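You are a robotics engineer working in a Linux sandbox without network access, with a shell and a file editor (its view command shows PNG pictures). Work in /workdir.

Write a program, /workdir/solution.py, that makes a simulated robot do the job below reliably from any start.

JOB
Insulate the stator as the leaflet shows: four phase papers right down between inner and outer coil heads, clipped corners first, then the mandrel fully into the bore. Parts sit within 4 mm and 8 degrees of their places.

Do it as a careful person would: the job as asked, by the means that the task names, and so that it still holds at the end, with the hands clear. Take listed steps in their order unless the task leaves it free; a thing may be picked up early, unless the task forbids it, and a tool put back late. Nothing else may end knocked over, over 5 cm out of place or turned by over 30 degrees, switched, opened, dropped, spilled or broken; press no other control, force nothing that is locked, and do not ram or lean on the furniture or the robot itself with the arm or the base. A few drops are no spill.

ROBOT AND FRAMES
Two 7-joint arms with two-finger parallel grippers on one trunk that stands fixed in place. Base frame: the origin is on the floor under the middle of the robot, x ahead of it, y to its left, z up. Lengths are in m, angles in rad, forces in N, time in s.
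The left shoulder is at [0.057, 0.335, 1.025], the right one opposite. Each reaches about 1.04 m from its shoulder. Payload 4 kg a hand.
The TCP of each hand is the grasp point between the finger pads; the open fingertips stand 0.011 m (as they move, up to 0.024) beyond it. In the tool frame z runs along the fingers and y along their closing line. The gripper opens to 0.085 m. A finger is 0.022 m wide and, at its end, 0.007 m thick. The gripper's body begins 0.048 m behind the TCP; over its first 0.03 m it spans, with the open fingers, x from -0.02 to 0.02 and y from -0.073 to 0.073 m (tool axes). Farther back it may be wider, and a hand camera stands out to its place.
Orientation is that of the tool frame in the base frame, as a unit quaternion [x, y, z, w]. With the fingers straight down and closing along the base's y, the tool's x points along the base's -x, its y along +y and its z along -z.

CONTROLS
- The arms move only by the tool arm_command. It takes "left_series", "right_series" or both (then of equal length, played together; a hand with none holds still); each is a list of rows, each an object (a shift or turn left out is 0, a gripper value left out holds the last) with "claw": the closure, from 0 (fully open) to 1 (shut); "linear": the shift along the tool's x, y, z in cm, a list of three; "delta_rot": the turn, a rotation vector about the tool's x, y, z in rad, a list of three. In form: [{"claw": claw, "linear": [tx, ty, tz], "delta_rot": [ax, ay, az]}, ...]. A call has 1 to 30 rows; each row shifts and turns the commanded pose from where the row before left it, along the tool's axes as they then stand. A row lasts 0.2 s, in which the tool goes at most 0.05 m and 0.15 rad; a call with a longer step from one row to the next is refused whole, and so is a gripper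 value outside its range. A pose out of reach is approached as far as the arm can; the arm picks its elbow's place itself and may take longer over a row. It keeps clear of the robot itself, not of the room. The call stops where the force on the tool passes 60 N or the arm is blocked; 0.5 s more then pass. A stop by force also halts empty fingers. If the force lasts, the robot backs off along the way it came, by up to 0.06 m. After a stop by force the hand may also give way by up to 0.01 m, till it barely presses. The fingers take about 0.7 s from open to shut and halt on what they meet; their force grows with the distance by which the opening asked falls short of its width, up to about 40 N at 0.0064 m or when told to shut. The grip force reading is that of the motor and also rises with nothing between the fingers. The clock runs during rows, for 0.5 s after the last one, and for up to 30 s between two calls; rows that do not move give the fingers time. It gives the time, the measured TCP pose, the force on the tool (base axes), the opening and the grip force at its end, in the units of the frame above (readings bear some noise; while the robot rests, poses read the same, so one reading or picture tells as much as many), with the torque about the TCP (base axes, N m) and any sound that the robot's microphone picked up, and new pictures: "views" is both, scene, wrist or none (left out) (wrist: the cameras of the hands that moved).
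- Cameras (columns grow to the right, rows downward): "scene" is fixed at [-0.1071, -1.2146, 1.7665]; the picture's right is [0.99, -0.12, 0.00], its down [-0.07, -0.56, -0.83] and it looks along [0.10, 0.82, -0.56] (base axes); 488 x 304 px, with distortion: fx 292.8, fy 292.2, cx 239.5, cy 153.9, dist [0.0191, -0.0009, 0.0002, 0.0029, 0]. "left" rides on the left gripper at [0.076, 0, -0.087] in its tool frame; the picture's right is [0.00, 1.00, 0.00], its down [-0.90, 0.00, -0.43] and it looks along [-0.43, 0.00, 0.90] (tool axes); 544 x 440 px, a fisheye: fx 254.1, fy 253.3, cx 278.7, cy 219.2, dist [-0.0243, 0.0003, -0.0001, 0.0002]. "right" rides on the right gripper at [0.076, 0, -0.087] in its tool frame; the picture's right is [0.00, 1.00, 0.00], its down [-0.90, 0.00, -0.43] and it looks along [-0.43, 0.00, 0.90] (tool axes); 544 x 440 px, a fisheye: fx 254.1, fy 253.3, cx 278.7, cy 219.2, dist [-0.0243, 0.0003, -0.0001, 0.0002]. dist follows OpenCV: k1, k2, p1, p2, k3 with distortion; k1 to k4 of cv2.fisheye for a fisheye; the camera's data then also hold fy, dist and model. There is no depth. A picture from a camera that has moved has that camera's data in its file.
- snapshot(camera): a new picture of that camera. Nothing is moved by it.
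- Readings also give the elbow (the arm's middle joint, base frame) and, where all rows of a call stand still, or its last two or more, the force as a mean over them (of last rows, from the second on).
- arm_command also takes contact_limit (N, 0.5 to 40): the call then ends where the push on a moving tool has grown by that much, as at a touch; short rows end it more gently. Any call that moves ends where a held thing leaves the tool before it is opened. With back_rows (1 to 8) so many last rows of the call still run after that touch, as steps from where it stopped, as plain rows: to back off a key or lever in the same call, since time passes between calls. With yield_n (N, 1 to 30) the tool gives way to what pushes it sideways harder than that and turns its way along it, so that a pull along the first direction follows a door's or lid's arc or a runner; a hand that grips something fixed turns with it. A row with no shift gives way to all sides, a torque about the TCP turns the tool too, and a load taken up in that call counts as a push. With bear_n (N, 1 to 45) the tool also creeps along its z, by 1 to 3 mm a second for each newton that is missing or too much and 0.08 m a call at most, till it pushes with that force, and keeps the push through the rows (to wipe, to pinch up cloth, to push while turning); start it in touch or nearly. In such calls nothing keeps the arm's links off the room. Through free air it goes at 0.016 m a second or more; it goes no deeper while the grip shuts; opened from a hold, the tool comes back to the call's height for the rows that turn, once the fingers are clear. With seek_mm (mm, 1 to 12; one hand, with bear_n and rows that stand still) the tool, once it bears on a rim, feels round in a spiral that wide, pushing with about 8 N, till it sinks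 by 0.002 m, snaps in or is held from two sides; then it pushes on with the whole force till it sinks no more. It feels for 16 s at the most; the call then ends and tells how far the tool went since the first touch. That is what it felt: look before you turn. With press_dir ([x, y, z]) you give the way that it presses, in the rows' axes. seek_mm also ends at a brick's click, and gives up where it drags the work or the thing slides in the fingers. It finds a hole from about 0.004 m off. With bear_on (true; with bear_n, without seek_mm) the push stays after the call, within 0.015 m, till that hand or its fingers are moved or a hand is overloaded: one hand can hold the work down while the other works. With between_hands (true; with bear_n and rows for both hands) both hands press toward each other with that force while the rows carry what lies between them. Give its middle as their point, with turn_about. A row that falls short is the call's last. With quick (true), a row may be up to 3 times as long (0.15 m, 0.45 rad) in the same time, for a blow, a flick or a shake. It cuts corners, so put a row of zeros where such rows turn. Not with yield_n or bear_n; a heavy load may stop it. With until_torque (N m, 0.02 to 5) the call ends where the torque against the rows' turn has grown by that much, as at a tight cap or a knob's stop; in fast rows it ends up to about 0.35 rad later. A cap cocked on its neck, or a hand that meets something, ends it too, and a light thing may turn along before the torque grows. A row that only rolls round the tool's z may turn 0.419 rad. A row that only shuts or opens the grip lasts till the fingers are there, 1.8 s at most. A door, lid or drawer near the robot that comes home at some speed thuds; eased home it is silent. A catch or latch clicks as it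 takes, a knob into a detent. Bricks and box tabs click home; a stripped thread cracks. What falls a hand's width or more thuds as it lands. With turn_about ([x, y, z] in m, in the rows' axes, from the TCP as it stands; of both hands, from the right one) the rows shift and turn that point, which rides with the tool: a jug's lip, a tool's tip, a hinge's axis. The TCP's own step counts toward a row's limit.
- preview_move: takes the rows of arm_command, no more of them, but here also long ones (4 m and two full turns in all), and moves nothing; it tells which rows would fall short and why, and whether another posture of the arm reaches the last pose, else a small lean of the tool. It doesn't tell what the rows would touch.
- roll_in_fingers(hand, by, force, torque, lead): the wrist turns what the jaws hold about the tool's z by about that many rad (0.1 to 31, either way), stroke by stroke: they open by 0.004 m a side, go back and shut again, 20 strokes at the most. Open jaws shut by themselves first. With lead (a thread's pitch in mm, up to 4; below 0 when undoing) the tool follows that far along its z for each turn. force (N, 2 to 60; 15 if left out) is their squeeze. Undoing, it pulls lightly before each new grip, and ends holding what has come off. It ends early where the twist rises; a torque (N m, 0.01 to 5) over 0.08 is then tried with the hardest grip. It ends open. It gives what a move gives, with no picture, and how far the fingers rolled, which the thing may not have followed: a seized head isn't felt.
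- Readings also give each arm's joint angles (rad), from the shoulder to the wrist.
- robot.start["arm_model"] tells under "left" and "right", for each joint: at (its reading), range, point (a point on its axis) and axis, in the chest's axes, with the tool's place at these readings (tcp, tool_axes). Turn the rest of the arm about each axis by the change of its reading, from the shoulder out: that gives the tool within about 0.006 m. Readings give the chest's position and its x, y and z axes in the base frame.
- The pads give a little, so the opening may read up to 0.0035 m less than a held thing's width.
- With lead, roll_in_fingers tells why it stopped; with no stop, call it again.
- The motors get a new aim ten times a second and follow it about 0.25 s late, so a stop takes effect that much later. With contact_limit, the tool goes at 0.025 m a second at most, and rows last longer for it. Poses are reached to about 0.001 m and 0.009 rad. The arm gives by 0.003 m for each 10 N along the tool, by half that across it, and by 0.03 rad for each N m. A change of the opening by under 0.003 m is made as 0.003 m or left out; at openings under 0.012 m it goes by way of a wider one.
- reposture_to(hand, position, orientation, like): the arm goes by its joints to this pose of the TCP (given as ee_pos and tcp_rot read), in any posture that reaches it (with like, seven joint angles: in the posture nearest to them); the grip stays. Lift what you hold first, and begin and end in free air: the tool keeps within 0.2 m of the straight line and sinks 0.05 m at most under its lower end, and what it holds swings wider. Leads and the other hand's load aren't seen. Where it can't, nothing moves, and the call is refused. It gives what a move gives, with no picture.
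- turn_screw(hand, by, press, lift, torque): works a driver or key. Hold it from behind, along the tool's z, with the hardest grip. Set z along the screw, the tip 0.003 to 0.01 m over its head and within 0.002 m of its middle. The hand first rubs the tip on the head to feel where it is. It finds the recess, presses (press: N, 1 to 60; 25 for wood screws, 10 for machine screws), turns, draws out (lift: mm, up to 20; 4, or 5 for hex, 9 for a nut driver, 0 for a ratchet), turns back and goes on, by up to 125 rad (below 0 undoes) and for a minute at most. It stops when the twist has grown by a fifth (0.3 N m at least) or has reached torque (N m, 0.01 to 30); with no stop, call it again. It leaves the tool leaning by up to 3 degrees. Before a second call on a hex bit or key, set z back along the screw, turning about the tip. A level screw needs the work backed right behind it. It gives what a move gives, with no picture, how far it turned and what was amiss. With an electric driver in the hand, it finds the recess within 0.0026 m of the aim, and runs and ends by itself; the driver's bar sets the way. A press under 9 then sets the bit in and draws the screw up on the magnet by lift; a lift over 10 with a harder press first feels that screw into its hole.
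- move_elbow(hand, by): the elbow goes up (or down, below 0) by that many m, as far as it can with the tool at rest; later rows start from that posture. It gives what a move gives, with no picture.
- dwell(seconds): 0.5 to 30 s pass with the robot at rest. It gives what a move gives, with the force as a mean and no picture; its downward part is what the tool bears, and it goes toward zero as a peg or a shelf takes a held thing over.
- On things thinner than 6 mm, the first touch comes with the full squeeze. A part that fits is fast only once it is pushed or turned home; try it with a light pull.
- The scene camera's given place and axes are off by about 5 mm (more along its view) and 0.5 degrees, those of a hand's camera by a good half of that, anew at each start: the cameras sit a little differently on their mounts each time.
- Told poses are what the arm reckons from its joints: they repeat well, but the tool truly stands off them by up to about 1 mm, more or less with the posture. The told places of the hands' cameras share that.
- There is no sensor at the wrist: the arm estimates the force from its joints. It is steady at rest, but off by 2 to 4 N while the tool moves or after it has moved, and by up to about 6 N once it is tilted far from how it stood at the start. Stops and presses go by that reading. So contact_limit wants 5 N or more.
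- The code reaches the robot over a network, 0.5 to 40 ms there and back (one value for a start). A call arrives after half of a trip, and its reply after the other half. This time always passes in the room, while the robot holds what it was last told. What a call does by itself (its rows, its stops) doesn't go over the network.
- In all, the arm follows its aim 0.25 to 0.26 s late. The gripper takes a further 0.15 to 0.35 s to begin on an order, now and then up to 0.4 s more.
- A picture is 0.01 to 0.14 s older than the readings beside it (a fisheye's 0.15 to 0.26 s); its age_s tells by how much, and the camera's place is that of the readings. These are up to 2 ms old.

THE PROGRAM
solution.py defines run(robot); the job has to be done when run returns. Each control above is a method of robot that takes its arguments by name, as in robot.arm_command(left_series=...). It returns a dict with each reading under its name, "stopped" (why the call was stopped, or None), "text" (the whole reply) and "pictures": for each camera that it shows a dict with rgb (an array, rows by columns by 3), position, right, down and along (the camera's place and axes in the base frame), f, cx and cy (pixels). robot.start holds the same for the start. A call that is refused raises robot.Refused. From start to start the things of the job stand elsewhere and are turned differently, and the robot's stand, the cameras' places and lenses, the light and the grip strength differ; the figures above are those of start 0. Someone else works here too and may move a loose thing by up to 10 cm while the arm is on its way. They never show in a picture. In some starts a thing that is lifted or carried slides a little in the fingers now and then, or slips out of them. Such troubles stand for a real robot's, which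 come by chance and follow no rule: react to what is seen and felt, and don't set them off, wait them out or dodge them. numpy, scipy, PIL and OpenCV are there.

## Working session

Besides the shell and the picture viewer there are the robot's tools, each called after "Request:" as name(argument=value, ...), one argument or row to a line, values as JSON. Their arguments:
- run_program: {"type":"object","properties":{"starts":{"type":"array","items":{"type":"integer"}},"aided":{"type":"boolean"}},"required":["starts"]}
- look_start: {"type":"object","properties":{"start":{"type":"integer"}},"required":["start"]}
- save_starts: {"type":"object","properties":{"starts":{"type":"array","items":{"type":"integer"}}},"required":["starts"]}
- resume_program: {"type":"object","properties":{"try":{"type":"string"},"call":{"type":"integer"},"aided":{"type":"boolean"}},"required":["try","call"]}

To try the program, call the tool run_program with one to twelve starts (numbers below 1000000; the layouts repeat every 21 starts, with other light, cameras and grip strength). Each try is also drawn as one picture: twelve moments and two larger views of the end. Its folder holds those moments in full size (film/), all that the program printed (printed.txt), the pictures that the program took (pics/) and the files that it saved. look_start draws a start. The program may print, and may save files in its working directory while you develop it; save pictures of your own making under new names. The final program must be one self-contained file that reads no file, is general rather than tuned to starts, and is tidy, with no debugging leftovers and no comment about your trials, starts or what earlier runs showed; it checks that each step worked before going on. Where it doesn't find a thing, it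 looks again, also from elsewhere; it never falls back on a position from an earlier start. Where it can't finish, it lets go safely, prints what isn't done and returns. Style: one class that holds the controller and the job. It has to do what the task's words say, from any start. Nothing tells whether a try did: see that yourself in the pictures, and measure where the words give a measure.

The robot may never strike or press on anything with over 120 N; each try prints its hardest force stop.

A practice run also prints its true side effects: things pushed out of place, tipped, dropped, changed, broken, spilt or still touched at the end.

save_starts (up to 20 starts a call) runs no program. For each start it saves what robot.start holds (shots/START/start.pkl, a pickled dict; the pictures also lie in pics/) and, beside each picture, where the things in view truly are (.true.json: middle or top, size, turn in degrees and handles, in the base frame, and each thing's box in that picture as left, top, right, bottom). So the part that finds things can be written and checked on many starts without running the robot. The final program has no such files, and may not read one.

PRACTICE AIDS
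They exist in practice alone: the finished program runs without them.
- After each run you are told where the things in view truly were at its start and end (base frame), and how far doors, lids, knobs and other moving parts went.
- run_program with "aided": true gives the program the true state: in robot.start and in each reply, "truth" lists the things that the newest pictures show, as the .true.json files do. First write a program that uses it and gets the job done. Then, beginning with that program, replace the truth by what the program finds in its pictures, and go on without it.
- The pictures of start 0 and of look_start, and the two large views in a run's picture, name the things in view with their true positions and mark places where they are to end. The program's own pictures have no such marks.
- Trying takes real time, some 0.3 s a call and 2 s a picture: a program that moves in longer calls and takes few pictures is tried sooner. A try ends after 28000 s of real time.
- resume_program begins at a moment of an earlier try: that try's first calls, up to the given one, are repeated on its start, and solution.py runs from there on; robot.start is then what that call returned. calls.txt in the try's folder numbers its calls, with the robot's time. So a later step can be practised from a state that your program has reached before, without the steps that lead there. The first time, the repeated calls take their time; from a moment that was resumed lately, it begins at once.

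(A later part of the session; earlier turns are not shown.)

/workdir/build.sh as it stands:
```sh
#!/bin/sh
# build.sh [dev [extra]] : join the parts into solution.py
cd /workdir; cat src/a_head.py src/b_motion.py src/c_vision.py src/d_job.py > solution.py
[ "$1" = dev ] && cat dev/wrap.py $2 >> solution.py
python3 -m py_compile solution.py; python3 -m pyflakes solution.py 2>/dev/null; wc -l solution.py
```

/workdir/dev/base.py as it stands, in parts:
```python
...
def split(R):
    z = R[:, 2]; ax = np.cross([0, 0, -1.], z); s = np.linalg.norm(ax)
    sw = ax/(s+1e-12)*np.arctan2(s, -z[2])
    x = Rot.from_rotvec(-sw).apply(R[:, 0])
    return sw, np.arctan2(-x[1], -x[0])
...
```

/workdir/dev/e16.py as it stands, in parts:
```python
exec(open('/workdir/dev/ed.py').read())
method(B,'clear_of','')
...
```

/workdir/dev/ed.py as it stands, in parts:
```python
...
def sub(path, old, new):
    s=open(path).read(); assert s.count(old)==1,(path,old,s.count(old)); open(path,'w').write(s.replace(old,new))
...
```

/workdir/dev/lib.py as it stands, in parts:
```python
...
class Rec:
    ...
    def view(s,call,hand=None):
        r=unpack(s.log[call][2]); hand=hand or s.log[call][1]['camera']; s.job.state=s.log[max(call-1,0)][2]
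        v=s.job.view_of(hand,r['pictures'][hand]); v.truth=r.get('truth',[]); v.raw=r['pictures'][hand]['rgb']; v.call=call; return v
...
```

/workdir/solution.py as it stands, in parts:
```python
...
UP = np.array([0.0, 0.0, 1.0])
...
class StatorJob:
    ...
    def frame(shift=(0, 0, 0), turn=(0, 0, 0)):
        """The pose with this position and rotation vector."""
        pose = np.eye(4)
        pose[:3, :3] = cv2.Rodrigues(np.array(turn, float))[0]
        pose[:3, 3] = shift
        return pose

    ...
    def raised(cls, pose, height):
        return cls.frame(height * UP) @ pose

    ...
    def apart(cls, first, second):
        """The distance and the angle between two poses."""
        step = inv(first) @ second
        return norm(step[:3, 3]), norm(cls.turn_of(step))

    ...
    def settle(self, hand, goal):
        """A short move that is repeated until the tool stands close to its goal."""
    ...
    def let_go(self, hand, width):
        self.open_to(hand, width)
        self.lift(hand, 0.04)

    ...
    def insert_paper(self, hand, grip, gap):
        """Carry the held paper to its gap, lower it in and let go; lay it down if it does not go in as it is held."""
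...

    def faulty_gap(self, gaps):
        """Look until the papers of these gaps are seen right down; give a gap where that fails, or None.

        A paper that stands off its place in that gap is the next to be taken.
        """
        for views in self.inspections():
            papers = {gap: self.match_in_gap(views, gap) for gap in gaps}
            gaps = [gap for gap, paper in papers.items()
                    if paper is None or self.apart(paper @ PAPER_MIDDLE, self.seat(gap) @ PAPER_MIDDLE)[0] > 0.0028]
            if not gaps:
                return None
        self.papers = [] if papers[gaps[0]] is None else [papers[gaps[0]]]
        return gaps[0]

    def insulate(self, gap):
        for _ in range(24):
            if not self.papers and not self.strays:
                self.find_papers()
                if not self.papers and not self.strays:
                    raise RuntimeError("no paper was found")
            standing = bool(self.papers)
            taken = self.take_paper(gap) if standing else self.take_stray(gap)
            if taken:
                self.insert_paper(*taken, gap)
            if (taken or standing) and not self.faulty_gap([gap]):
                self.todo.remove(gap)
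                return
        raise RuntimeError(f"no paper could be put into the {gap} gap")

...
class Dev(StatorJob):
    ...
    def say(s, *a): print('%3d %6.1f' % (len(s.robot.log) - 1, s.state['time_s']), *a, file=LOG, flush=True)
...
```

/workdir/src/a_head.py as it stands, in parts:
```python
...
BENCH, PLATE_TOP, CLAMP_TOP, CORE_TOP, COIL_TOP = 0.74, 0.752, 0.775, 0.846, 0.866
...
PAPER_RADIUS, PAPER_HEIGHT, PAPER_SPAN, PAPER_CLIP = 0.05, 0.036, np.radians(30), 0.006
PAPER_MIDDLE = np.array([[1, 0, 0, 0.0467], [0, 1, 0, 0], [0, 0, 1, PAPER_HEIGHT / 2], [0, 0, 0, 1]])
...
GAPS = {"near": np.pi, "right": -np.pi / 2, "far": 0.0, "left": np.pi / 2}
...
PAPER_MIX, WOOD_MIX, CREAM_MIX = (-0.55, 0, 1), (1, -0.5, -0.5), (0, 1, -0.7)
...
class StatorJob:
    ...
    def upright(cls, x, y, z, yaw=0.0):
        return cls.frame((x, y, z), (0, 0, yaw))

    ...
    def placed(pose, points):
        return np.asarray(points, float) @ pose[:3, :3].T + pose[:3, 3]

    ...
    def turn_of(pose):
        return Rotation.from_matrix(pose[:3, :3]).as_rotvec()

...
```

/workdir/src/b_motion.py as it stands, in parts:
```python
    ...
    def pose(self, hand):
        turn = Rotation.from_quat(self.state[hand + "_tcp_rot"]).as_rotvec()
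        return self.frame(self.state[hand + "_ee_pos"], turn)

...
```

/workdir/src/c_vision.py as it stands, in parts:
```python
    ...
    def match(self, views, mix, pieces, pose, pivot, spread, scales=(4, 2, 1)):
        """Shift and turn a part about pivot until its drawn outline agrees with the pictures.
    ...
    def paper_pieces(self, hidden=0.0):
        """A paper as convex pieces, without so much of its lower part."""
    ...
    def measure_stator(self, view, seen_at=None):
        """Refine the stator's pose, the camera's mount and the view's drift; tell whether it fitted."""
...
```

```bash
cd /workdir && cat dev/wrap.py && cat dev/lib.py && cat dev/t20.py && cat dev/lg.sh && ls runs | tail -20
```

```text
# ======================= development wrapper (not part of the final program) =======================
import pickle, traceback
np.set_printoptions(suppress=True, linewidth=200, precision=4, legacy="1.25")


LOG = open('log.txt', 'w')


class Recorder:
    def __init__(s, robot):
        s._r = robot; s.start = robot.start; s.Refused = robot.Refused; s.log = [('start', {}, s.pack(robot.start))]; s.truth = robot.start.get('truth', [])
    def pack(s, r):
        r = dict(r); r['pictures'] = {k: dict(p, rgb=cv2.imencode('.jpg', p['rgb'], [cv2.IMWRITE_JPEG_QUALITY, 97, cv2.IMWRITE_JPEG_SAMPLING_FACTOR, 0x111111])[1].tobytes()) for k, p in r.get('pictures', {}).items() if k != 'scene'}
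        return r
    def __getattr__(s, name):
        def call(**kw):
            r = getattr(s._r, name)(**kw); s.log.append((name, kw, s.pack(r))); s.truth = r.get('truth', s.truth)
            return r
        return call


class Dev(StatorJob):
    count = 0
    def say(s, *a): print('%3d %6.1f' % (len(s.robot.log) - 1, s.state['time_s']), *a, file=LOG, flush=True)
    def play(s, hand, path, **o):
        ok = super().play(hand, path, **o); here = s.pose(hand)
        if not ok or o or len(path) > 8:
            s.say('play', hand, len(path), o or '', 'ok' if ok else 'NOT', path[-1][:3, 3].round(3), 'err', ((here - path[-1])[:3, 3] * 1000).round(1), round(s.apart(here, path[-1])[1], 3), s.state[hand + '_ft_force'], s.state[hand + '_width'],
                  np.round(s.posture(hand, path[-1]), 2), np.round(s.state[hand + '_joint angles'], 1), (s.state['stopped'] or '')[:150])
        return ok
    def open_to(s, hand, w):
        super().open_to(hand, w)
        if w == 0: s.say('shut', s.state[hand + '_width'], s.state[hand + '_grasp_force'], s.state[hand + '_ft_force'], s.state['stopped'] or '')
    def measure_stator(s, view, *a):
        ok = super().measure_stator(view, *a)
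        s.say('stator', 'ok' if ok else 'BAD', s.belief[:2], round(np.degrees(s.belief[2]), 2), 'cam', (s.belief[3:].reshape(2, 6)[HANDS.index(view.hand)] * 1000).round(1), 'drift', (view.drift * 1000).round(1))
        return ok
    def spot(s, view, mask, height, template, *a, **k):
        r = super().spot(view, mask, height, template, *a, **k)
        s.say('spot', template.__name__, [(round(float(a), 2), b[:2, 3].round(3).tolist()) for a, b in r if a > 0.3])
        return r
    def match(s, views, mix, pieces, pose, pivot, spread, *a):
        f = super().match(views, mix, pieces, pose, pivot, spread, *a)
        if getattr(s, 'quiet', False): s.last.append(f.likeness); return f
        name, mid = {PAPER_MIX: ('curved', (0.0467, 0, 0.018)), WOOD_MIX: ('holder', (0, 0, 0.752)), CREAM_MIX: ('mandrel', (0, 0, 0.0535))}[mix]
        c = s.placed(f.pose, mid); d = inv(pivot) @ f.pose @ inv(pose) @ pivot
        T = sorted((t for t in s.robot.truth if name in t['name']), key=lambda t: norm(c - t['centre']))
        yaw = np.degrees(np.arctan2(f.pose[1, 0], f.pose[0, 0]))
        if f.likeness > 0.55 or pose[2, 3] > 0.76 or name == 'mandrel': s.say('match', name, c, 'yaw %.1f tilt %.1f' % (yaw, np.degrees(np.arccos(min(1, f.pose[2, 2])))), 'c %d l %.2f' % (f.contrast, f.likeness), 'moved', (d[:3, 3] * 1000).round(1), np.degrees(s.turn_of(d)).round(1),
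              *(('TRUE-est', ((T[0]['centre'] - c) * 1000).round(1), T[0]['yaw'], T[0]['tilt']) if T else ()))
        s.fits += [(v.call, s.project(v, s.placed(f.pose, pieces)).astype(np.float32)) for v in views if f.likeness > 0.5]
        return f
    def faulty_gap(s, gaps):
        r = super().faulty_gap(gaps); s.say('NOTE inspect failed' if r else 'INSPECT', r or list(gaps), len(s.papers)); return r
    def unwind(s, hand, tool):
        j = s.state[hand + '_joint angles']; super().unwind(hand, tool)
        s.say('unwind' if tool[2, 3] > 1.1 else 'NOTE unwind', hand, tool[:3, 3].round(2), np.round(s.posture(hand, tool), 1), np.round(j, 1), '->', np.round(s.state[hand + '_joint angles'], 1), np.round(s.apart(tool, s.pose(hand)), 3))
    def inspect_bore(s):
        r = super().inspect_bore(); s.say('INSPECT' if s.seated(r) else 'NOTE inspect failed', 'bore'); return r
    def view_of(s, hand, p):
        v = super().view_of(hand, p); v.call = (len(s.robot.log) - 1, hand); return v
    def plan_paper(s, gap):
        r = super().plan_paper(gap); g = r[2]
        s.say('PLAN', gap, r[0], r[1], 'lean %.0f at %.0f' % (np.degrees(np.arccos(-g[2, 2])), np.degrees(np.arctan2(g[1, 3], g[0, 3]))))
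        return r
    def plan_scoop(s, paper, grips, tips):
        r = super().plan_scoop(paper, grips, tips); g = r[2]
        if len(tips) > 1:
            s.say('NOTE stray', (paper @ PAPER_MIDDLE)[:3, 3], 'up', paper[2, :3].round(2), 'yaw %.0f' % np.degrees(np.arctan2(paper[1, 2], paper[0, 2])))
            s.cases = getattr(s, 'cases', []) + [(paper, s.holder, s.mandrel, s.belief.copy(), 'left')]
            if r[1]: s.say('NOTE scoop %.1f' % r[0], r[1], 'tip', (s.placed(g, (0, 0, FINGER_TIP)) * 1000).round(), 'dir', g[:3, 2].round(1), 'serve %.0f' % s.serving_cost(r[1], g, 'left'), 'z', r[3][1][:3, 2].round(1), 'push', ((r[3][3] - r[3][1])[:3, 3] * 1000).round())
        return r
    def regard_held_paper(s, hand, grip):
        g, d = super().regard_held_paper(hand, grip); e = (inv(g) @ PAPER_MIDDLE - inv(grip) @ PAPER_MIDDLE)[:3, 3]
        if norm(e) > 0.003: s.say('NOTE grip off', (1000 * e).round(), 'lean %.0f tip %.1f' % (np.degrees(np.arccos(-g[2, 2])), 1000 * s.fingertip_height(g)))
        return g, d
    def nudge(s, paper):
        super().nudge(paper); s.say('NOTE nudged to', s.strays[0])

    def lay_down(s, *a):
        super().lay_down(*a); s.say('NOTE laid', s.strays[:1])
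    def match_stray(s, views, place):
        s.quiet = True; s.last = []; r = super().match_stray(views, place); s.quiet = False
        s.say('stray fit', place, np.round(s.last[-4:], 2))
        if r is not None:
            c = (r @ PAPER_MIDDLE)[:3, 3]; T = sorted((t for t in s.robot.truth if 'curved' in t['name']), key=lambda t: norm(c - t['centre']))
            if T: s.say('   TRUE-est', ((T[0]['centre'] - c) * 1000).round(1), T[0]['tilt'])
            s.fits += [(v.call, s.project(v, s.placed(r, s.paper_pieces())).astype(np.float32)) for v in views]
        return r
    def plan_mandrel(s, goal):
        r = super().plan_mandrel(goal); s.say('PLAN mandrel' if s.mandrel[2, 2] > 0.5 else 'NOTE toppled', r[0], 'lean %.0f' % np.degrees(np.arcsin(r[1][2, 0]))); return r


def verdict(job, rec):
    T = {}
    for t in rec.truth: T.setdefault(t['name'], []).append(t)
    P = [t for t in rec.truth if 'curved' in t['name']]; out = []
    near = np.round(job.belief[:2], 2) - job.belief[:2]; shift = np.r_[near * (norm(near) < 0.003), 0]
    for gap in GAPS:
        c = job.placed(job.seat(gap), (0.0467, 0, 0.018)) + shift
        out.append(round(1000 * min([norm(c - t['centre']) for t in P] + [0.099]), 1))
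    M = [t for t in rec.truth if 'mandrel' in t['name']]
    return 'ERR %s %s' % (out, round(1000 * norm(np.r_[job.belief[:2], 0.8695] + shift - M[0]['centre']), 1) if M else '?')


def run(robot):
    rec = Recorder(robot); job = Dev(rec); job.fits = []
    try:
        job.run()
    except Exception:
        print(traceback.format_exc())
    print(verdict(job, rec), 'todo', job.todo, 'time', job.state['time_s'], 'calls', len(rec.log))
    pickle.dump(dict(log=rec.log, fits=job.fits, belief=job.belief, cases=getattr(job, 'cases', [])), open('record.pkl', 'wb'))
import sys,pickle,time,types,glob,re
exec(''.join(open(f'/workdir/src/{n}.py').read() for n in ('a_head','b_motion','c_vision','d_job')))
np.set_printoptions(suppress=True,linewidth=200,precision=4,legacy='1.25')
def unpack(r):
    r=dict(r); r['pictures']={k:dict(p,rgb=cv2.imdecode(np.frombuffer(p['rgb'],np.uint8),1)) for k,p in r['pictures'].items()}; return r
class Rec:
    def __init__(s,name):
        s.dir=glob.glob(f'/workdir/runs/{name}')[0] if not name.startswith('/') else name
        d=pickle.load(open(s.dir+'/record.pkl','rb')); s.log=d['log']; s.fits=d['fits']
        s.job=StatorJob(types.SimpleNamespace(start=unpack(s.log[0][2]))); s.job.belief=d['belief']
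        s.shots=[i for i,l in enumerate(s.log) if l[0]=='snapshot']
    def view(s,call,hand=None):
        r=unpack(s.log[call][2]); hand=hand or s.log[call][1]['camera']; s.job.state=s.log[max(call-1,0)][2]
        v=s.job.view_of(hand,r['pictures'][hand]); v.truth=r.get('truth',[]); v.raw=r['pictures'][hand]['rgb']; v.call=call; return v
    def shown(s,call,sc=1,crop=None,fits=True):
        v=s.view(call); return outline(v,[q for (c,h),q in s.fits if c==call and fits],sc,crop,'%s:%d'%(s.dir.split('/')[-1],call))
def outline(v,polys,sc=1,crop=None,text=''):
    im=cv2.resize(v.raw[...,::-1],None,fx=sc,fy=sc,interpolation=cv2.INTER_CUBIC)
    for P in polys:
        m=np.zeros(im.shape[:2],np.uint8)
        for q in P: cv2.fillConvexPoly(m,cv2.convexHull(np.round(((q+.5)*sc-.5)*16).astype(np.int32)),255,8,4)
        cv2.drawContours(im,cv2.findContours(m,cv2.RETR_LIST,cv2.CHAIN_APPROX_NONE)[0],-1,(0,255,0),1)
    if crop: im=im[int(crop[1]*sc):int(crop[3]*sc),int(crop[0]*sc):int(crop[2]*sc)].copy()
    cv2.putText(im,text,(4,14),0,0.45,(0,255,255),1); return im
def sheet(ims,cols,out='/workdir/pics/a.png'):
    H=max(i.shape[0] for i in ims);W=max(i.shape[1] for i in ims)
    ims=[np.pad(i,((0,H-i.shape[0]),(0,W-i.shape[1]),(0,0))) for i in ims]
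    while len(ims)%cols: ims.append(np.zeros_like(ims[0]))
    cv2.imwrite(out,np.vstack([np.hstack(ims[i:i+cols]) for i in range(0,len(ims),cols)]))
exec(open('/workdir/dev/lib.py').read())
from multiprocessing import Pool
def pieces(s,hidden):
    a=np.linspace(0,2*np.pi,48,endpoint=False)
    return np.array([np.concatenate([s.polar(r-0.001,a,z) for z in (max(lo,hidden),hi-0.001)]) for r,lo,hi in MANDREL_STEPS if hi>hidden])
def one(n):
    R=Rec(n); s=R.job; out=[]
    k=[i for i,l in enumerate(R.log) if l[1].get('contact_limit')==14]
    if not k: return ''
    shots=[i for i in R.shots if i>k[-1]][:3]
    if n=='034_start56': shots=[i for i in R.shots if 208<i<=221]+shots
    for c in shots:
        v=R.view(c); s.active=v.hand; s.measure_stator(v); o=[]
        for h in (0,0.051,0.057,0.061):
            f=s.match([v],CREAM_MIX,pieces(s,h),s.bore,s.bore,(0.0005,0.0005,0.01,0,0,0)); o.append('%2d %.2f %4.1f'%(f.contrast,f.likeness,1000*(f.pose[2,3]-MANDREL_SEAT)))
        out.append('%s %d: '%(n,c)+' | '.join(o))
    return '\n'.join(out)
with Pool(2) as P: print('\n'.join(P.map(one,[d.split('/')[-1] for d in sorted(glob.glob('/workdir/runs/034*')+glob.glob('/workdir/runs/028*'))])))
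#!/bin/sh
# lg.sh run from to : compact log lines
awk -v a=$2 -v b=$3 '$1>=a && $1<=b' /workdir/runs/$1/log.txt | sed -E "s/ +/ /g; s/ \[[^]]*\] \[[^]]*\] (stopped|$)/ \1/; s/\{'contact_limit': ([0-9]+)\}/cl\1/; s/stopped in row ([0-9]+) \([a-z]+ hand\): the/r\1/" | cut -c1-${4:-170}
034_start61
034_start62
035_start17
035_start19
035_start4
036_start15
036_start17
036_start4
037_start17
037_start4
038_start17
038_start19
039_start63
039_start64
039_start65
039_start66
039_start67
039_start68
039_start69
039_start70
```

```bash
cd /workdir && grep -E "match curved|INSPECT|inspect|PLAN" runs/039_start65/log.txt | sed -E 's/ +/ /g' | awk '$1>=185' | cut -c1-200; ls runs/039_start65; cat runs/039_start65/printed.txt
```

```text
193 316.2 match curved [ 0.62 -0.0242 0.9099] yaw 90.0 tilt 0.5 c 30 l 0.81 moved [-0.1 0.7 1.4] [ 0.7 -0.2 0.1] TRUE-est [-2. 0.2 1.1] 91.0 2
193 316.2 match curved [ 0.6205 -0.0241 0.9094] yaw 89.9 tilt 0.3 c 29 l 0.76 moved [-0.2 0.3 8.7] [ 0.2 -0.3 0. ] TRUE-est [-2.5 0.1 1.6] 91.0 2
193 316.2 match curved [ 0.619 -0.024 0.8886] yaw 91.5 tilt 0.4 c 7 l 0.28 moved [ 0. 0.1 -3.8] [0.7 0. 1.7] TRUE-est [-1. -0. 22.4] 91.0 2
204 328.7 match curved [ 0.6183 -0.0235 0.864 ] yaw 92.6 tilt 0.0 c 32 l 0.77 moved [0.4 0.3 0. ] [0. 0. 2.6] TRUE-est [-2.3 0.5 0. ] 93.0 0
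204 328.7 match curved [ 0.6184 -0.0238 0.872 ] yaw 92.5 tilt 0.0 c 26 l 0.64 moved [0.1 0.3 0. ] [0. 0. 2.6] TRUE-est [-2.4 0.8 -8. ] 93.0 0
204 328.7 match curved [ 0.6185 -0.024 0.88 ] yaw 92.6 tilt 0.0 c 24 l 0.60 moved [-0.1 0.1 0. ] [0. 0. 2.6] TRUE-est [ -2.5 1. -16. ] 93.0 0
204 328.7 match curved [ 0.6181 -0.0235 0.864 ] yaw 92.3 tilt 0.0 c 61 l 0.82 moved [0.4 0.8 0. ] [0. 0. 2.3] TRUE-est [-2.1 0.5 0. ] 93.0 0
204 328.7 match curved [ 0.6164 -0.0241 0.872 ] yaw 92.6 tilt 0.0 c 57 l 0.73 moved [-0.3 2.2 0. ] [0. 0. 2.6] TRUE-est [-0.4 1.1 -8. ] 93.0 0
204 328.7 match curved [ 0.6162 -0.0243 0.88 ] yaw 93.2 tilt 0.0 c 39 l 0.57 moved [-0.4 1.9 0. ] [0. 0. 3.2] TRUE-est [ -0.2 1.3 -16. ] 93.0 0
204 328.7 INSPECT ['left'] 0
208 331.1 match curved [ 0.6227 -0.1181 0.864 ] yaw -88.8 tilt 0.0 c 102 l 0.93 moved [0.9 1. 0. ] [0. 0. 1.3] TRUE-est [-1.7 1.1 0. ] -91.0 0
208 331.1 match curved [ 0.6233 -0.117 0.872 ] yaw -87.0 tilt 0.0 c -8 l 0.15 moved [-0.1 0.1 0. ] [0. 0. 3.1] TRUE-est [-2.3 0. -8. ] -91.0 0
208 331.1 match curved [ 0.6221 -0.1174 0.88 ] yaw -88.5 tilt 0.0 c 31 l 0.43 moved [0.2 0.1 0. ] [0. 0. 1.6] TRUE-est [ -1.1 0.4 -16. ] -91.0 0
208 331.1 match curved [ 0.6224 -0.1179 0.864 ] yaw -89.2 tilt 0.0 c 68 l 0.86 moved [0.7 1.1 0. ] [0. 0. 0.8] TRUE-est [-1.4 0.9 0. ] -91.0 0
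208 331.1 match curved [ 0.6214 -0.1175 0.872 ] yaw -89.3 tilt 0.0 c 22 l 0.36 moved [0.3 0. 0. ] [0. 0. 0.8] TRUE-est [-0.4 0.5 -8. ] -91.0 0
208 331.1 match curved [ 0.6221 -0.1176 0.88 ] yaw -88.6 tilt 0.0 c 22 l 0.37 moved [0.4 0.2 0. ] [0. 0. 1.5] TRUE-est [ -1.1 0.6 -16. ] -91.0 0
208 331.1 match curved [ 0.6679 -0.0699 0.864 ] yaw -0.0 tilt 0.0 c 77 l 0.90 moved [0.5 0.6 0. ] [0. 0. 0.] TRUE-est [-0.9 0.9 0. ] 0.0 0
208 331.1 match curved [ 0.6674 -0.0701 0.872 ] yaw 0.6 tilt 0.0 c 30 l 0.40 moved [ 0. -0.1 0. ] [0. 0. 0.7] TRUE-est [-0.4 1.1 -8. ] 0.0 0
208 331.1 match curved [ 0.6672 -0.0697 0.88 ] yaw 0.8 tilt 0.0 c 36 l 0.53 moved [-0.3 0.2 0. ] [0. 0. 0.8] TRUE-est [ -0.2 0.7 -16. ] 0.0 0
208 331.1 match curved [ 0.6679 -0.0698 0.864 ] yaw 0.2 tilt 0.0 c 67 l 0.88 moved [0.4 0.5 0. ] [0. 0. 0.2] TRUE-est [-0.9 0.8 0. ] 0.0 0
208 331.1 match curved [ 0.6673 -0.0697 0.872 ] yaw 0.9 tilt 0.0 c 33 l 0.54 moved [-0.1 0. 0. ] [0. 0. 1.] TRUE-est [-0.3 0.7 -8. ] 0.0 0
208 331.1 match curved [ 0.6671 -0.0697 0.88 ] yaw 0.8 tilt 0.0 c 33 l 0.54 moved [-0.3 0.2 0. ] [0. 0. 0.8] TRUE-est [ -0.1 0.7 -16. ] 0.0 0
208 331.1 match curved [ 0.6183 -0.0235 0.864 ] yaw 92.7 tilt 0.0 c 32 l 0.77 moved [0.3 0.3 0. ] [0. 0. 2.7] TRUE-est [-2.3 0.5 0. ] 93.0 0
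208 331.1 match curved [ 0.6185 -0.0238 0.872 ] yaw 92.5 tilt 0.0 c 27 l 0.64 moved [0. 0.2 0. ] [0. 0. 2.6] TRUE-est [-2.5 0.8 -8. ] 93.0 0
208 331.1 match curved [ 0.6186 -0.024 0.88 ] yaw 92.3 tilt 0.0 c 24 l 0.59 moved [-0.1 0.2 0. ] [0. 0. 2.3] TRUE-est [ -2.6 1. -16. ] 93.0 0
208 331.1 match curved [ 0.6181 -0.0234 0.864 ] yaw 92.3 tilt 0.0 c 63 l 0.82 moved [0.4 0.8 0. ] [0. 0. 2.3] TRUE-est [-2.1 0.4 0. ] 93.0 0
208 331.1 match curved [ 0.6163 -0.0241 0.872 ] yaw 92.6 tilt 0.0 c 59 l 0.73 moved [-0.3 2.3 0. ] [0. 0. 2.6] TRUE-est [-0.3 1.1 -8. ] 93.0 0
208 331.1 match curved [ 0.6161 -0.0243 0.88 ] yaw 93.2 tilt 0.0 c 39 l 0.57 moved [-0.4 2. 0. ] [0. 0. 3.3] TRUE-est [ -0.1 1.3 -16. ] 93.0 0
213 339.3 match curved [ 0.574 -0.07 0.864] yaw 178.5 tilt 0.0 c 77 l 0.86 moved [0. 0.7 0. ] [ 0. 0. -1.5] TRUE-est [-1. 0. 0.] 178.0 0
213 339.3 match curved [ 0.5717 -0.0709 0.872 ] yaw 179.4 tilt 0.0 c 61 l 0.73 moved [2.4 0.9 0. ] [ 0. 0. -0.5] TRUE-est [ 1.3 0.9 -8. ] 178.0 0
213 339.3 match curved [ 0.5735 -0.0707 0.88 ] yaw -179.9 tilt 0.0 c 23 l 0.33 moved [0.5 0.1 0. ] [0. 0. 0.2] TRUE-est [ -0.5 0.7 -16. ] 178.0 0
213 339.3 match curved [ 0.5739 -0.0697 0.864 ] yaw 178.2 tilt 0.0 c 74 l 0.81 moved [0.1 0.6 0. ] [ 0. 0. -1.8] TRUE-est [-0.9 -0.3 0. ] 178.0 0
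213 339.3 match curved [ 0.5725 -0.0701 0.872 ] yaw 178.1 tilt 0.0 c 53 l 0.68 moved [1.6 1.1 0. ] [ 0. 0. -1.8] TRUE-est [ 0.5 0.1 -8. ] 178.0 0
213 339.3 match curved [ 0.5732 -0.0697 0.88 ] yaw 178.8 tilt 0.0 c 32 l 0.51 moved [0.9 0.2 0. ] [ 0. 0. -1.2] TRUE-est [ -0.2 -0.3 -16. ] 178.0 0
213 339.3 INSPECT ['near', 'right', 'far', 'left'] 0
217 344.5 PLAN mandrel right lean 5
251 398.2 INSPECT bore
calls.txt
film
film.png
log.txt
pics
printed.txt
record.pkl
solution.py
ERR [0.3, 1.1, 1.1, 4.0] 0.5 todo [] time 405.9 calls 254
```

```bash
cd /workdir && dev/lg.sh 039_start68 95 180 190 | grep -vE "0\.872|0\.88 |stator ok|spot" | head -90
```

```text
 95 149.4 play left 6 cl7 ok [0.635 0.209 0.793] err [-0.2 0.1 -0.1] 0.006 [0.3, -0.4, 1.4] 0.02 
 96 150.9 shut 0.0033 39.2 [1.3, 0.8, 0.2] 
 98 155.7 play left 13 ok [0.718 0.038 0.96 ] err [ 0. 0.3 -0.1] 0.003 [-1.3, 1.4, 0.0] 0.0033 
100 161.1 play right 19 ok [ 0.593 -0.197 0.997] err [ 0.3 0.2 -1.1] 0.007 [2.1, -1.4, 0.1] 0.0851 
105 164.0 match curved [0.7172 0.0259 0.9083] yaw 0.0 tilt 4.2 c 73 l 0.81 moved [ 0. -1.5 -0.5] [-4. -0.1 0.2] TRUE-est [-1.2 4.1 0.7] 2.0 2
105 164.0 match curved [0.7169 0.0246 0.9012] yaw -1.0 tilt 6.1 c 68 l 0.76 moved [-0.2 -0.9 0.5] [-5.9 0.2 -0.8] TRUE-est [-0.9 5.4 7.8] 2.0 2
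105 164.0 match curved [0.7166 0.0241 0.896 ] yaw -0.6 tilt 6.2 c 67 l 0.79 moved [-0.5 -0.8 3.1] [-6. 0.1 -0.4] TRUE-est [-0.6 5.9 13. ] 2.0 2
108 169.3 play left 12 cl6 ok [0.718 0.039 0.895] err [0.7 0.4 0.7] 0.006 [1.5, -0.4, 1.2] 0.0033 
115 175.6 match curved [0.7172 0.0307 0.864 ] yaw 4.4 tilt 0.0 c 59 l 0.85 moved [ 0.1 -0.2 0. ] [0. 0. 4.3] TRUE-est [-1.2 2.3 0. ] 4.0 0
115 175.6 match curved [0.7171 0.0306 0.864 ] yaw 3.8 tilt 0.0 c 94 l 0.89 moved [-0. 0.1 0. ] [0. 0. 3.8] TRUE-est [-1.1 2.4 0. ] 4.0 0
116 180.1 play right 19 ok [ 0.393 -0.454 1.125] err [ 0.6 -0.8 0.1] 0.007 [0.6, 0.0, -1.0] 0.0851 
117 184.9 play left 21 ok [ 0.52 -0.034 0.946] err [0. 1.3 0.2] 0.003 [0.1, 1.4, -0.7] 0.02 
120 186.7 match curved [0.7172 0.0308 0.864 ] yaw 4.4 tilt 0.0 c 60 l 0.85 moved [ 0.1 -0.2 0. ] [0. 0. 4.4] TRUE-est [-1.2 2.2 0. ] 4.0 0
120 186.7 match curved [0.7171 0.0307 0.864 ] yaw 4.1 tilt 0.0 c 83 l 0.87 moved [ 0. -0. 0.] [0. 0. 4.1] TRUE-est [-1.1 2.3 0. ] 4.0 0
121 191.3 play left 19 ok [0.63 0.185 0.946] err [ 0.1 -0.3 -0.7] 0.008 [-0.1, -0.5, -0.2] 0.02 
124 193.1 match curved [0.7172 0.0308 0.864 ] yaw 4.4 tilt 0.0 c 59 l 0.85 moved [ 0.1 -0.2 0. ] [0. 0. 4.4] TRUE-est [-1.2 2.2 0. ] 4.0 0
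124 193.1 match curved [0.7171 0.0305 0.864 ] yaw 3.9 tilt 0.0 c 79 l 0.87 moved [-0. 0.1 0. ] [0. 0. 3.9] TRUE-est [-1.1 2.5 0. ] 4.0 0
125 196.3 play left 11 ok [0.539 0.093 0.963] err [ 0.5 -0.1 0. ] 0.002 [1.6, 0.1, 0.1] 0.02 
128 198.0 match curved [0.7172 0.0307 0.864 ] yaw 4.4 tilt 0.0 c 59 l 0.85 moved [ 0.1 -0.2 0. ] [0. 0. 4.4] TRUE-est [-1.2 2.3 0. ] 4.0 0
128 198.0 match curved [0.7171 0.0304 0.864 ] yaw 3.9 tilt 0.0 c 74 l 0.87 moved [ 0. -0. 0.] [0. 0. 3.9] TRUE-est [-1.1 2.6 0. ] 4.0 0
128 198.0 NOTE inspect failed far 1
128 198.0 PLAN far left 0 lean 30 at 13
130 202.3 play left 12 ok [0.718 0.041 0.96 ] err [0.1 0.6 0.2] 0.007 [-1.0, 1.7, -0.2] 0.02 
133 204.3 match curved [0.7173 0.0303 0.864 ] yaw 3.6 tilt 0.0 c 128 l 0.95 moved [ 0.2 -0.2 0. ] [ 0. 0. -0.3] TRUE-est [-1.3 2.7 0. ] 4.0 0
137 208.6 play left 5 cl7 ok [0.718 0.041 0.894] err [ 0.4 -0.1 0.3] 0.005 [-0.3, 1.0, 0.5] 0.02 
138 210.2 shut 0.003 38.1 [1.7, 2.0, 0.9] 
142 218.1 play right 19 ok [ 0.593 -0.197 0.997] err [-0.7 -0.2 -1.2] 0.003 [1.4, -0.2, 1.1] 0.0851 
147 220.9 match curved [0.7176 0.0274 0.9092] yaw 4.0 tilt 5.6 c 80 l 0.79 moved [ 0.7 -2.2 0.8] [-5.5 -0. 4.1] TRUE-est [-0.6 3.6 -0.2] 4.0 3
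147 220.9 match curved [0.7173 0.0259 0.8981] yaw 3.3 tilt 7.7 c 73 l 0.76 moved [ 0.3 -1.5 -2.3] [-7.7 0.2 3.5] TRUE-est [-0.3 5.1 10.9] 4.0 3
147 220.9 match curved [0.7172 0.0257 0.8945] yaw 3.2 tilt 6.8 c 74 l 0.79 moved [ 0. -1. 1.7] [-6.7 -0.2 3.3] TRUE-est [-0.2 5.3 14.5] 4.0 3
152 224.9 match curved [0.7164 0.0279 0.8924] yaw 1.6 tilt 1.9 c 79 l 0.89 moved [-0.2 -0.5 -1.4] [-2.1 0.4 1.6] TRUE-est [-0.4 4.1 2.6] 1.0 8
152 224.9 match curved [0.7164 0.0279 0.8918] yaw 1.7 tilt 1.3 c 78 l 0.89 moved [-0.3 -0.5 5.9] [-1.5 0.2 1.7] TRUE-est [-0.4 4.1 3.2] 1.0 8
155 230.4 play left 15 cl6 ok [0.72 0.036 0.897] err [ 0.9 -1.5 1.5] 0.005 [1.6, -1.2, 3.2] 0.003 
162 236.7 match curved [0.7173 0.03 0.864 ] yaw 3.4 tilt 0.0 c 56 l 0.84 moved [ 0.2 -0.1 0. ] [0. 0. 3.4] TRUE-est [-0.3 3. 0. ] 3.0 0
162 236.7 match curved [0.7176 0.0306 0.864 ] yaw 3.3 tilt 0.0 c 80 l 0.89 moved [0.5 0.6 0. ] [0. 0. 3.3] TRUE-est [-0.6 2.4 0. ] 3.0 0
163 241.2 play right 19 ok [ 0.393 -0.454 1.125] err [ 1. -0.4 0.7] 0.001 [1.4, 1.2, -1.1] 0.0851 
164 246.2 play left 21 ok [ 0.52 -0.034 0.946] err [0.1 0.8 0. ] 0.006 [1.0, 0.7, 0.7] 0.02 
167 248.0 match curved [0.7173 0.0301 0.864 ] yaw 3.5 tilt 0.0 c 56 l 0.84 moved [ 0.2 -0.1 0. ] [0. 0. 3.5] TRUE-est [-0.3 2.9 0. ] 3.0 0
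167 248.0 match curved [0.7176 0.0305 0.864 ] yaw 3.3 tilt 0.0 c 71 l 0.87 moved [0.5 0.5 0. ] [0. 0. 3.3] TRUE-est [-0.6 2.5 0. ] 3.0 0
168 252.6 play left 19 ok [0.63 0.185 0.946] err [-1. 0. 0.] 0.003 [-1.3, -0.6, -0.5] 0.02 
171 254.3 match curved [0.7173 0.03 0.864 ] yaw 3.4 tilt 0.0 c 56 l 0.84 moved [ 0.2 -0. 0. ] [0. 0. 3.4] TRUE-est [-0.3 3. 0. ] 3.0 0
171 254.3 match curved [0.7176 0.0303 0.864 ] yaw 3.2 tilt 0.0 c 69 l 0.86 moved [0.4 0.4 0. ] [0. 0. 3.2] TRUE-est [-0.6 2.7 0. ] 3.0 0
172 257.4 play left 11 ok [0.539 0.093 0.963] err [-0.5 0.2 0.7] 0.002 [-0.4, 0.5, 0.0] 0.02 
175 259.1 match curved [0.7173 0.0301 0.864 ] yaw 3.4 tilt 0.0 c 56 l 0.83 moved [ 0.2 -0. 0. ] [0. 0. 3.4] TRUE-est [-0.3 2.9 0. ] 3.0 0
175 259.1 match curved [0.7176 0.0303 0.864 ] yaw 3.2 tilt 0.0 c 66 l 0.86 moved [0.5 0.3 0. ] [0. 0. 3.2] TRUE-est [-0.6 2.7 0. ] 3.0 0
175 259.1 NOTE inspect failed far 1
175 259.1 PLAN far left 0 lean 30 at 13
177 263.4 play left 12 ok [0.718 0.041 0.96 ] err [-0. -0.3 -1.1] 0.008 [-1.0, 0.5, -0.6] 0.02 
180 265.3 match curved [0.7178 0.0302 0.864 ] yaw 2.9 tilt 0.0 c 118 l 0.95 moved [ 0.2 -0.1 0. ] [ 0. 0. -0.3] TRUE-est [-0.8 2.8 0. ] 3.0 0
```

```bash
cd /workdir && cat > dev/t25.py <<'EOF'
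exec(open('/workdir/dev/lib.py').read())
from multiprocessing import Pool
SP=[(0.0005,0.0007,0,0,0,0.05),(0.001,0.002,0,0,0,0.05),(0.001,0.004,0,0,0,0.1)]
def one(n):
    R=Rec(n); s=R.job; out=[]
    L=[l.split() for l in open(R.dir+'/log.txt')]
    ins=[(int(l[0]),l) for l in L if len(l)>3 and (l[2]=='INSPECT' or l[2:4]==['NOTE','inspect']) and 'bore' not in l]
    st=sorted({int(l[0]) for l in L if len(l)>3 and l[2]=='stator' and l[3]=='ok'})
    V={}
    for c in R.shots:
        if c in st or c+3 in st or c+2 in st:
            v=R.view(c); s.active=v.hand
            if s.measure_stator(v): V[c]=v
    true=s.upright(*np.round(s.belief[:2],2),0,0) if abs(s.belief[2])<0.3 else s.upright(0.566,-0.452,0,-np.pi/4)
    if norm(true[:2,3]-s.belief[:2])>0.005: print('odd',n,s.belief[:3]); return []
    for c,l in ins:
        gaps=[g for g in GAPS if g in ' '.join(l)]
        last=max([i for i,q in enumerate(R.log[:c]) if q[0]=='arm_command' and any('claw' in r for k in ('left_series','right_series') for r in q[1].get(k,[]))])
        views=[V[k] for k in V if last<k<=c]
        if not views: continue
        for v in views: s.measure_stator(v)
        for g in gaps:
            seat=s.seat(g); ts=true@s.upright(0,0,CORE_TOP,GAPS[g])@PAPER_MIDDLE
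            T=min((t for t in R.log[c][2]['truth'] if 'curved' in t['name']),key=lambda t:norm(ts[:3,3]-t['centre']),default=None)
            if T is None: continue
            e=s.placed(inv(ts),T['centre'])*1000
            if norm(e)>9 or abs(e[2])>1: continue
            dy=(T['yaw']-np.degrees(np.arctan2(ts[1,0],ts[0,0]))+180)%360-180
            rays=[s.placed(inv(seat),v.eye[:3,3])-(PAPER_RADIUS,0,PAPER_HEIGHT) for v in views]
            face=max(abs(r[0])/norm(r) for r in rays)
            est=[]
            for sp in SP:
                f=s.match(views,PAPER_MIX,s.paper_pieces(0.0145),seat,seat,sp,(3,1))
                d=inv(seat@PAPER_MIDDLE)@f.pose@PAPER_MIDDLE
                est.append(np.r_[d[:2,3]*1000,np.degrees(s.turn_of(d)[2]),f.likeness])
            out.append((n,c,g,len(views),face,np.r_[e[:2],dy],np.array(est),len(gaps)))
    return out
names=[d.split('/')[-1] for p in sys.argv[1:] for d in sorted(glob.glob(f'/workdir/runs/{p}*'))]
with Pool(2) as P: O=sum(P.map(one,names),[])
pickle.dump(O,open('/workdir/dev/ingap.pkl','wb'))
T=np.array([o[5] for o in O]); E=np.array([o[6] for o in O])
print(len(O),'true sd',T.std(0),'mean',T.mean(0))
for k in range(len(SP)):
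    d=E[:,k,:3]-T; print(SP[k],'bias',d.mean(0).round(2),'sd',d.std(0).round(2),'max',abs(d).max(0).round(1))
for o in O:
    if norm(o[5][:2])>2.4 or abs(o[6][1,1]-o[5][1])>1.2: print(*o[:4],round(o[4],2),o[5].round(1),'|',*o[6].round(1))
EOF
time python3 dev/t25.py 039 034
```

```text
127 true sd [0.5528 1.4688 1.5685] mean [0.2995 0.2946 0.3386]
(0.0005, 0.0007, 0, 0, 0, 0.05) bias [ 0.08 -0.03  0.01] sd [0.37 0.51 0.6 ] max [1.  1.6 1.8]
(0.001, 0.002, 0, 0, 0, 0.05) bias [ 0.11 -0.04  0.01] sd [0.39 0.49 0.6 ] max [1.4 1.7 2. ]
(0.001, 0.004, 0, 0, 0, 0.1) bias [ 0.11 -0.03  0.02] sd [0.39 0.5  0.62] max [1.4 1.8 2.4]
039_start63 124 far 2 0.41 [ 0.3 -3.  -2. ] | [ 0.8 -2.2 -1.5  0.9] [ 0.8 -2.2 -1.4  0.9] [ 0.8 -2.3 -1.4  0.9]
039_start63 160 far 5 0.7 [ 0.3 -3.  -2. ] | [ 0.9 -2.5 -2.2  0.9] [ 1.  -2.5 -2.2  0.9] [ 1.  -2.5 -2.2  0.9]
039_start64 83 right 2 0.8 [1.3 3.  3. ] | [0.7 2.4 3.2 0.9] [0.8 2.4 3.3 0.9] [0.8 2.5 3.5 0.9]
039_start64 163 right 5 0.53 [1.3 3.  3. ] | [0.9 2.7 3.1 0.9] [0.9 2.7 3.1 0.9] [0.9 2.7 3.1 0.9]
039_start65 204 left 2 0.72 [0.3 4.  3. ] | [0.4 2.7 2.4 0.8] [0.4 2.8 2.4 0.8] [0.4 2.9 2.4 0.8]
039_start65 213 left 5 0.72 [0.3 4.  3. ] | [0.4 2.9 2.5 0.8] [0.4 2.9 2.5 0.8] [0.4 3.  2.4 0.8]
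039_start68 128 far 5 0.7 [-0.7  3.   4. ] | [-0.1  3.   3.8  0.9] [-0.1  3.   3.8  0.9] [-0.1  3.1  3.9  0.9]
039_start68 175 far 5 0.7 [0.3 3.  3. ] | [0.4 2.9 3.2 0.9] [0.4 3.  3.3 0.9] [0.4 3.  3.4 0.9]
039_start68 219 far 5 0.7 [0.3 5.  4. ] | [0.4 4.9 4.2 0.8] [0.4 4.9 4.1 0.8] [0.4 4.9 4.2 0.8]
039_start68 258 far 5 0.7 [0.3 4.  6. ] | [0.1 4.4 6.1 0.9] [0.1 4.3 6.1 0.9] [0.1 4.4 6.2 0.9]
039_start68 297 far 5 0.7 [0.3 4.  3. ] | [0.2 3.7 3.4 0.9] [0.2 3.8 3.4 0.9] [0.2 3.8 3.5 0.9]
039_start68 344 far 5 0.7 [0.3 5.  6. ] | [0.3 4.7 5.8 0.9] [0.3 4.7 5.8 0.9] [0.3 4.7 5.9 0.9]
039_start68 388 far 5 0.7 [-0.7  4.   5. ] | [-0.2  4.2  5.3  0.9] [-0.2  4.2  5.2  0.9] [-0.2  4.2  5.4  0.9]
034_start57 109 near 2 0.33 [-0.   1.4  2. ] | [ 0.5 -0.2  0.2  0.8] [ 0.5 -0.3  0.3  0.8] [ 0.5 -0.4  0.3  0.8]
034_start62 51 far 2 0.42 [0.3 3.  2. ] | [0.3 2.6 1.8 0.9] [0.3 2.7 1.8 0.9] [0.3 2.7 1.8 0.9]
034_start62 154 far 5 0.71 [0.3 3.  2. ] | [0.5 2.8 2.2 0.8] [0.5 2.9 2.1 0.8] [0.5 2.9 2.1 0.8]
real	0m29.210s
user	0m55.042s
sys	0m1.226s
```

```bash
cd /workdir && cp -r src dev/src_v5 && cat dev/ed.py && cat > dev/e17.py <<'EOF'
exec(open('/workdir/dev/ed.py').read())
sub(D,'''    def faulty_gap(self, gaps):''','''    def shift_paper(self, hand, grip, gap):
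        """Slide a paper that stands right down in its gap along to its place."""
        self.settle(hand, self.raised(self.seat(gap) @ grip, 0.001))
        self.let_go(hand, 0.013)

    def faulty_gap(self, gaps):''')
sub(D,'[0] > 0.0028]','[0] > 0.0022]')
sub(D,'''            if taken:
                self.insert_paper(*taken, gap)
            if (taken or standing)''','''            if taken:
                hand, grip = taken
                in_gap = self.apart(self.taken_at, self.seat(gap) @ grip)[0] < 0.007
                (self.shift_paper if in_gap else self.insert_paper)(hand, grip, gap)
            if (taken or standing)''')
EOF
python3 dev/e17.py && cat > dev/x_off.py <<'EOF'

# experiment: every insertion is aimed 4 mm off along the gap
_aim = Dev.aim_paper
_rng = np.random.default_rng()
def _off_aim(s, hand, grip, gap, aside):
    real = s.seat; a = _rng.choice([-1, 1]) * 0.075
    s.seat = lambda g: real(g) @ s.frame(turn=a * UP)
    try: return _aim(s, hand, grip, gap, aside)
    finally: del s.seat
Dev.aim_paper = _off_aim
EOF
python3 - <<'EOF'
exec(open('/workdir/dev/ed.py').read())
sub(W,'''    def lay_down(s, *a):''','''    def shift_paper(s, hand, grip, gap):
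        a = s.pose(hand); d = (s.seat(gap) @ grip - a)[:3, 3]; super().shift_paper(hand, grip, gap); s.say('NOTE shift', gap, (1000 * d).round(1))

    def lay_down(s, *a):''')
EOF
./build.sh dev dev/x_off.py && tail -5 solution.py
```

```text
A,B,C,D=('/workdir/src/%s.py'%n for n in ('a_head','b_motion','c_vision','d_job')); W='/workdir/dev/wrap.py'
def sub(path, old, new):
    s=open(path).read(); assert s.count(old)==1,(path,old,s.count(old)); open(path,'w').write(s.replace(old,new))
def method(path, name, new):
    """replace one method (up to the next def / section line) by new text"""
    import re
    s=open(path).read(); i=s.index('    def %s('%name)
    m=re.search(r'\n(    def |    @|    # -----|\n\ndef )',s[i:]); k=i+m.start()+1 if m else len(s)
    if m and m.group(1).startswith('\n'): new=new.rstrip('\n')+'\n'
    elif new: new=new.rstrip('\n')+'\n\n'
    open(path,'w').write(s[:i]+new+s[k:])
1505 solution.py
    real = s.seat; a = _rng.choice([-1, 1]) * 0.075
    s.seat = lambda g: real(g) @ s.frame(turn=a * UP)
    try: return _aim(s, hand, grip, gap, aside)
    finally: del s.seat
Dev.aim_paper = _off_aim
```

Request:
run_program(
  starts=[68,71,72,78],
  aided=true,
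)

```text
start 68: the program ran to its end; ended at 493 s after 341 calls; force stops 1, the hardest at 60 N; side effects: none; picture: runs/040_start68/film.png
truly, at the start (base frame, m): curved phase paper middle [0.514, 0.231, 0.77], turned -15.0 degrees; curved phase paper middle [0.553, 0.221, 0.77], turned -15.0 degrees; curved phase paper middle [0.591, 0.211, 0.77], turned -15.0 degrees; curved phase paper middle [0.63, 0.2, 0.77], turned -15.0 degrees; short stepped mandrel middle [0.552, -0.197, 0.793], turned -60.0 degrees; phase paper holder middle [0.57, 0.216, 0.752], turned -15.0 degrees; cream terminal board middle [0.61, 0.48, 0.751], turned -10.0 degrees
truly, at the end (base frame, m): curved phase paper middle [0.623, 0.031, 0.864], turned 177.0 degrees; curved phase paper middle [0.67, -0.017, 0.864], turned -92.0 degrees; curved phase paper middle [0.669, 0.076, 0.864], turned 92.0 degrees; curved phase paper middle [0.717, 0.031, 0.864], turned 4.0 degrees; short stepped mandrel middle [0.669, 0.03, 0.869], turned -45.0 degrees; ball bearing middle [0.56, -0.44, 0.744], turned -90.0 degrees; ball bearing middle [0.56, -0.51, 0.744], turned -90.0 degrees; preload washer middle [0.56, -0.59, 0.759], turned -90.0 degrees; washer rest middle [0.56, -0.59, 0.749], turned -90.0 degrees; cream terminal board middle [0.61, 0.48, 0.751], turned -10.0 degrees
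truly, parts that move: brown spares mailer right inner wall turns from 90 (shut) to 0 (open) degrees: 0 at the start, 0 to 0 on the way, 0 at the end; brown spares mailer right wall top turns from 90 (shut) to 0 (open) degrees: 0 at the start, 0 to 0 on the way, 0 at the end
ERR [1.0, 0.3, 1.1, 1.2] 1.1 todo [] time 493.5 calls 342

start 71: the program ran to its end; ended at 513 s after 362 calls; force stops 0; side effects: none; picture: runs/040_start71/film.png
truly, at the start (base frame, m): curved phase paper middle [0.565, 0.206, 0.77], turned -5.0 degrees; curved phase paper middle [0.604, 0.202, 0.77], turned -5.0 degrees; curved phase paper middle [0.644, 0.199, 0.77], turned -5.0 degrees; curved phase paper middle [0.684, 0.195, 0.77], turned -5.0 degrees; short stepped mandrel middle [0.726, -0.175, 0.793], turned -63.0 degrees; phase paper holder middle [0.623, 0.201, 0.752], turned -5.0 degrees; cream terminal board middle [0.61, 0.48, 0.751], turned -10.0 degrees
truly, at the end (base frame, m): curved phase paper middle [0.67, -0.017, 0.864], turned -91.0 degrees; curved phase paper middle [0.623, 0.031, 0.864], turned 178.0 degrees; curved phase paper middle [0.717, 0.032, 0.864], turned 4.0 degrees; curved phase paper middle [0.668, 0.076, 0.864], turned 92.0 degrees; short stepped mandrel middle [0.67, 0.029, 0.869], turned -41.0 degrees; ball bearing middle [0.56, -0.44, 0.744], turned -90.0 degrees; ball bearing middle [0.56, -0.51, 0.744], turned -90.0 degrees; preload washer middle [0.56, -0.59, 0.759], turned -90.0 degrees; cream terminal board middle [0.61, 0.48, 0.751], turned -10.0 degrees; washer rest middle [0.56, -0.59, 0.749], turned -90.0 degrees
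truly, parts that move: brown spares mailer right inner wall turns from 90 (shut) to 0 (open) degrees: 0 at the start, 0 to 0 on the way, 0 at the end; brown spares mailer right wall top turns from 90 (shut) to 0 (open) degrees: 0 at the start, 0 to 0 on the way, 0 at the end
ERR [1.0, 0.3, 2.1, 2.2] 1.1 todo [] time 512.9 calls 363

start 72: the program ran to its end; ended at 1756 s after 1136 calls; force stops 0; side effects: ph paper0 on the floor; picture: runs/040_start72/film.png
truly, at the start (base frame, m): curved phase paper middle [0.497, -0.005, 0.77], turned 22.0 degrees; curved phase paper middle [0.534, 0.01, 0.77], turned 22.0 degrees; curved phase paper middle [0.571, 0.025, 0.77], turned 22.0 degrees; curved phase paper middle [0.608, 0.04, 0.77], turned 22.0 degrees; short stepped mandrel middle [0.762, -0.345, 0.793], turned -96.0 degrees; phase paper holder middle [0.551, 0.017, 0.752], turned 22.0 degrees; cream terminal board middle [0.61, 0.33, 0.751], turned -10.0 degrees
truly, at the end (base frame, m): curved phase paper middle [0.668, -0.167, 0.864], turned -94.0 degrees; curved phase paper middle [0.624, -0.121, 0.864], turned -178.0 degrees; curved phase paper middle [0.717, -0.12, 0.864], turned 1.0 degrees; short stepped mandrel middle [0.762, -0.345, 0.793], turned -96.0 degrees; brown spares mailer right front ear middle [0.516, 0.52, 0.741], turned to -0.0 degrees (shut 90.0, open 0.0); brown spares mailer right inner wall middle [0.6, 0.448, 0.741], turned to 0.0 degrees (shut 90.0, open 0.0); brown spares mailer right wall top middle [0.6, 0.48, 0.741], turned to 0.0 degrees (shut 90.0, open 0.0); ball bearing middle [0.56, -0.59, 0.744], turned -90.0 degrees; brown spares mailer front wall middle [0.515, 0.63, 0.741], turned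 to 0.0 degrees (shut 90.0, open 0.0); brown spares mailer right outer wall middle [0.6, 0.512, 0.741], turned to -0.0 degrees (shut 90.0, open 0.0)
truly, parts that move: brown spares mailer right front ear turns from 90 (shut) to 0 (open) degrees: -0 at the start, -0 to -0 on the way, -0 at the end; brown spares mailer right inner wall turns from 90 (shut) to 0 (open) degrees: 0 at the start, 0 to 0 on the way, 0 at the end; brown spares mailer right wall top turns from 90 (shut) to 0 (open) degrees: 0 at the start, 0 to 0 on the way, 0 at the end; brown spares mailer right outer wall turns from 90 (shut) to 0 (open) degrees: -0 at the start, -0 to -0 on the way, -0 at the end; brown spares mailer front wall turns from 90 (shut) to 0 (open) degrees: 0 at the start, 0 to 0 on the way, 0 at the end
Stopped: no paper could be put into the left gap. Not put in: the paper of the left gap, the mandrel.
ERR [1.2, 2.0, 0.3, 66.3] 254.8 todo ['left', 'mandrel'] time 1756.2 calls 1137

start 78: the program ran to its end; ended at 702 s after 471 calls; force stops 0; side effects: none; picture: runs/040_start78/film.png
truly, at the start (base frame, m): curved phase paper middle [0.696, -0.348, 0.77], turned -72.0 degrees; curved phase paper middle [0.708, -0.386, 0.77], turned -72.0 degrees; curved phase paper middle [0.721, -0.424, 0.77], turned -72.0 degrees; curved phase paper middle [0.733, -0.462, 0.77], turned -72.0 degrees; short stepped mandrel middle [0.506, -0.627, 0.793], turned -131.0 degrees; ball bearing middle [0.156, -0.707, 0.744], turned -135.0 degrees; brass spacer middle [0.226, -0.764, 0.744], turned -135.0 degrees
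truly, at the end (base frame, m): curved phase paper middle [0.599, -0.419, 0.864], turned 47.0 degrees; curved phase paper middle [0.533, -0.485, 0.864], turned -136.0 degrees; curved phase paper middle [0.597, -0.487, 0.864], turned -48.0 degrees; curved phase paper middle [0.531, -0.421, 0.864], turned 138.0 degrees; short stepped mandrel middle [0.566, -0.451, 0.869], turned -107.0 degrees
truly, parts that move: brown spares mailer right inner wall turns from 90 (shut) to 0 (open) degrees: 0 at the start, 0 to 0 on the way, 0 at the end; brown spares mailer right wall top turns from 90 (shut) to 0 (open) degrees: 0 at the start, 0 to 0 on the way, 0 at the end
ERR [2.9, 0.2, 2.9, 0.1] 1.2 todo [] time 702.2 calls 472
```

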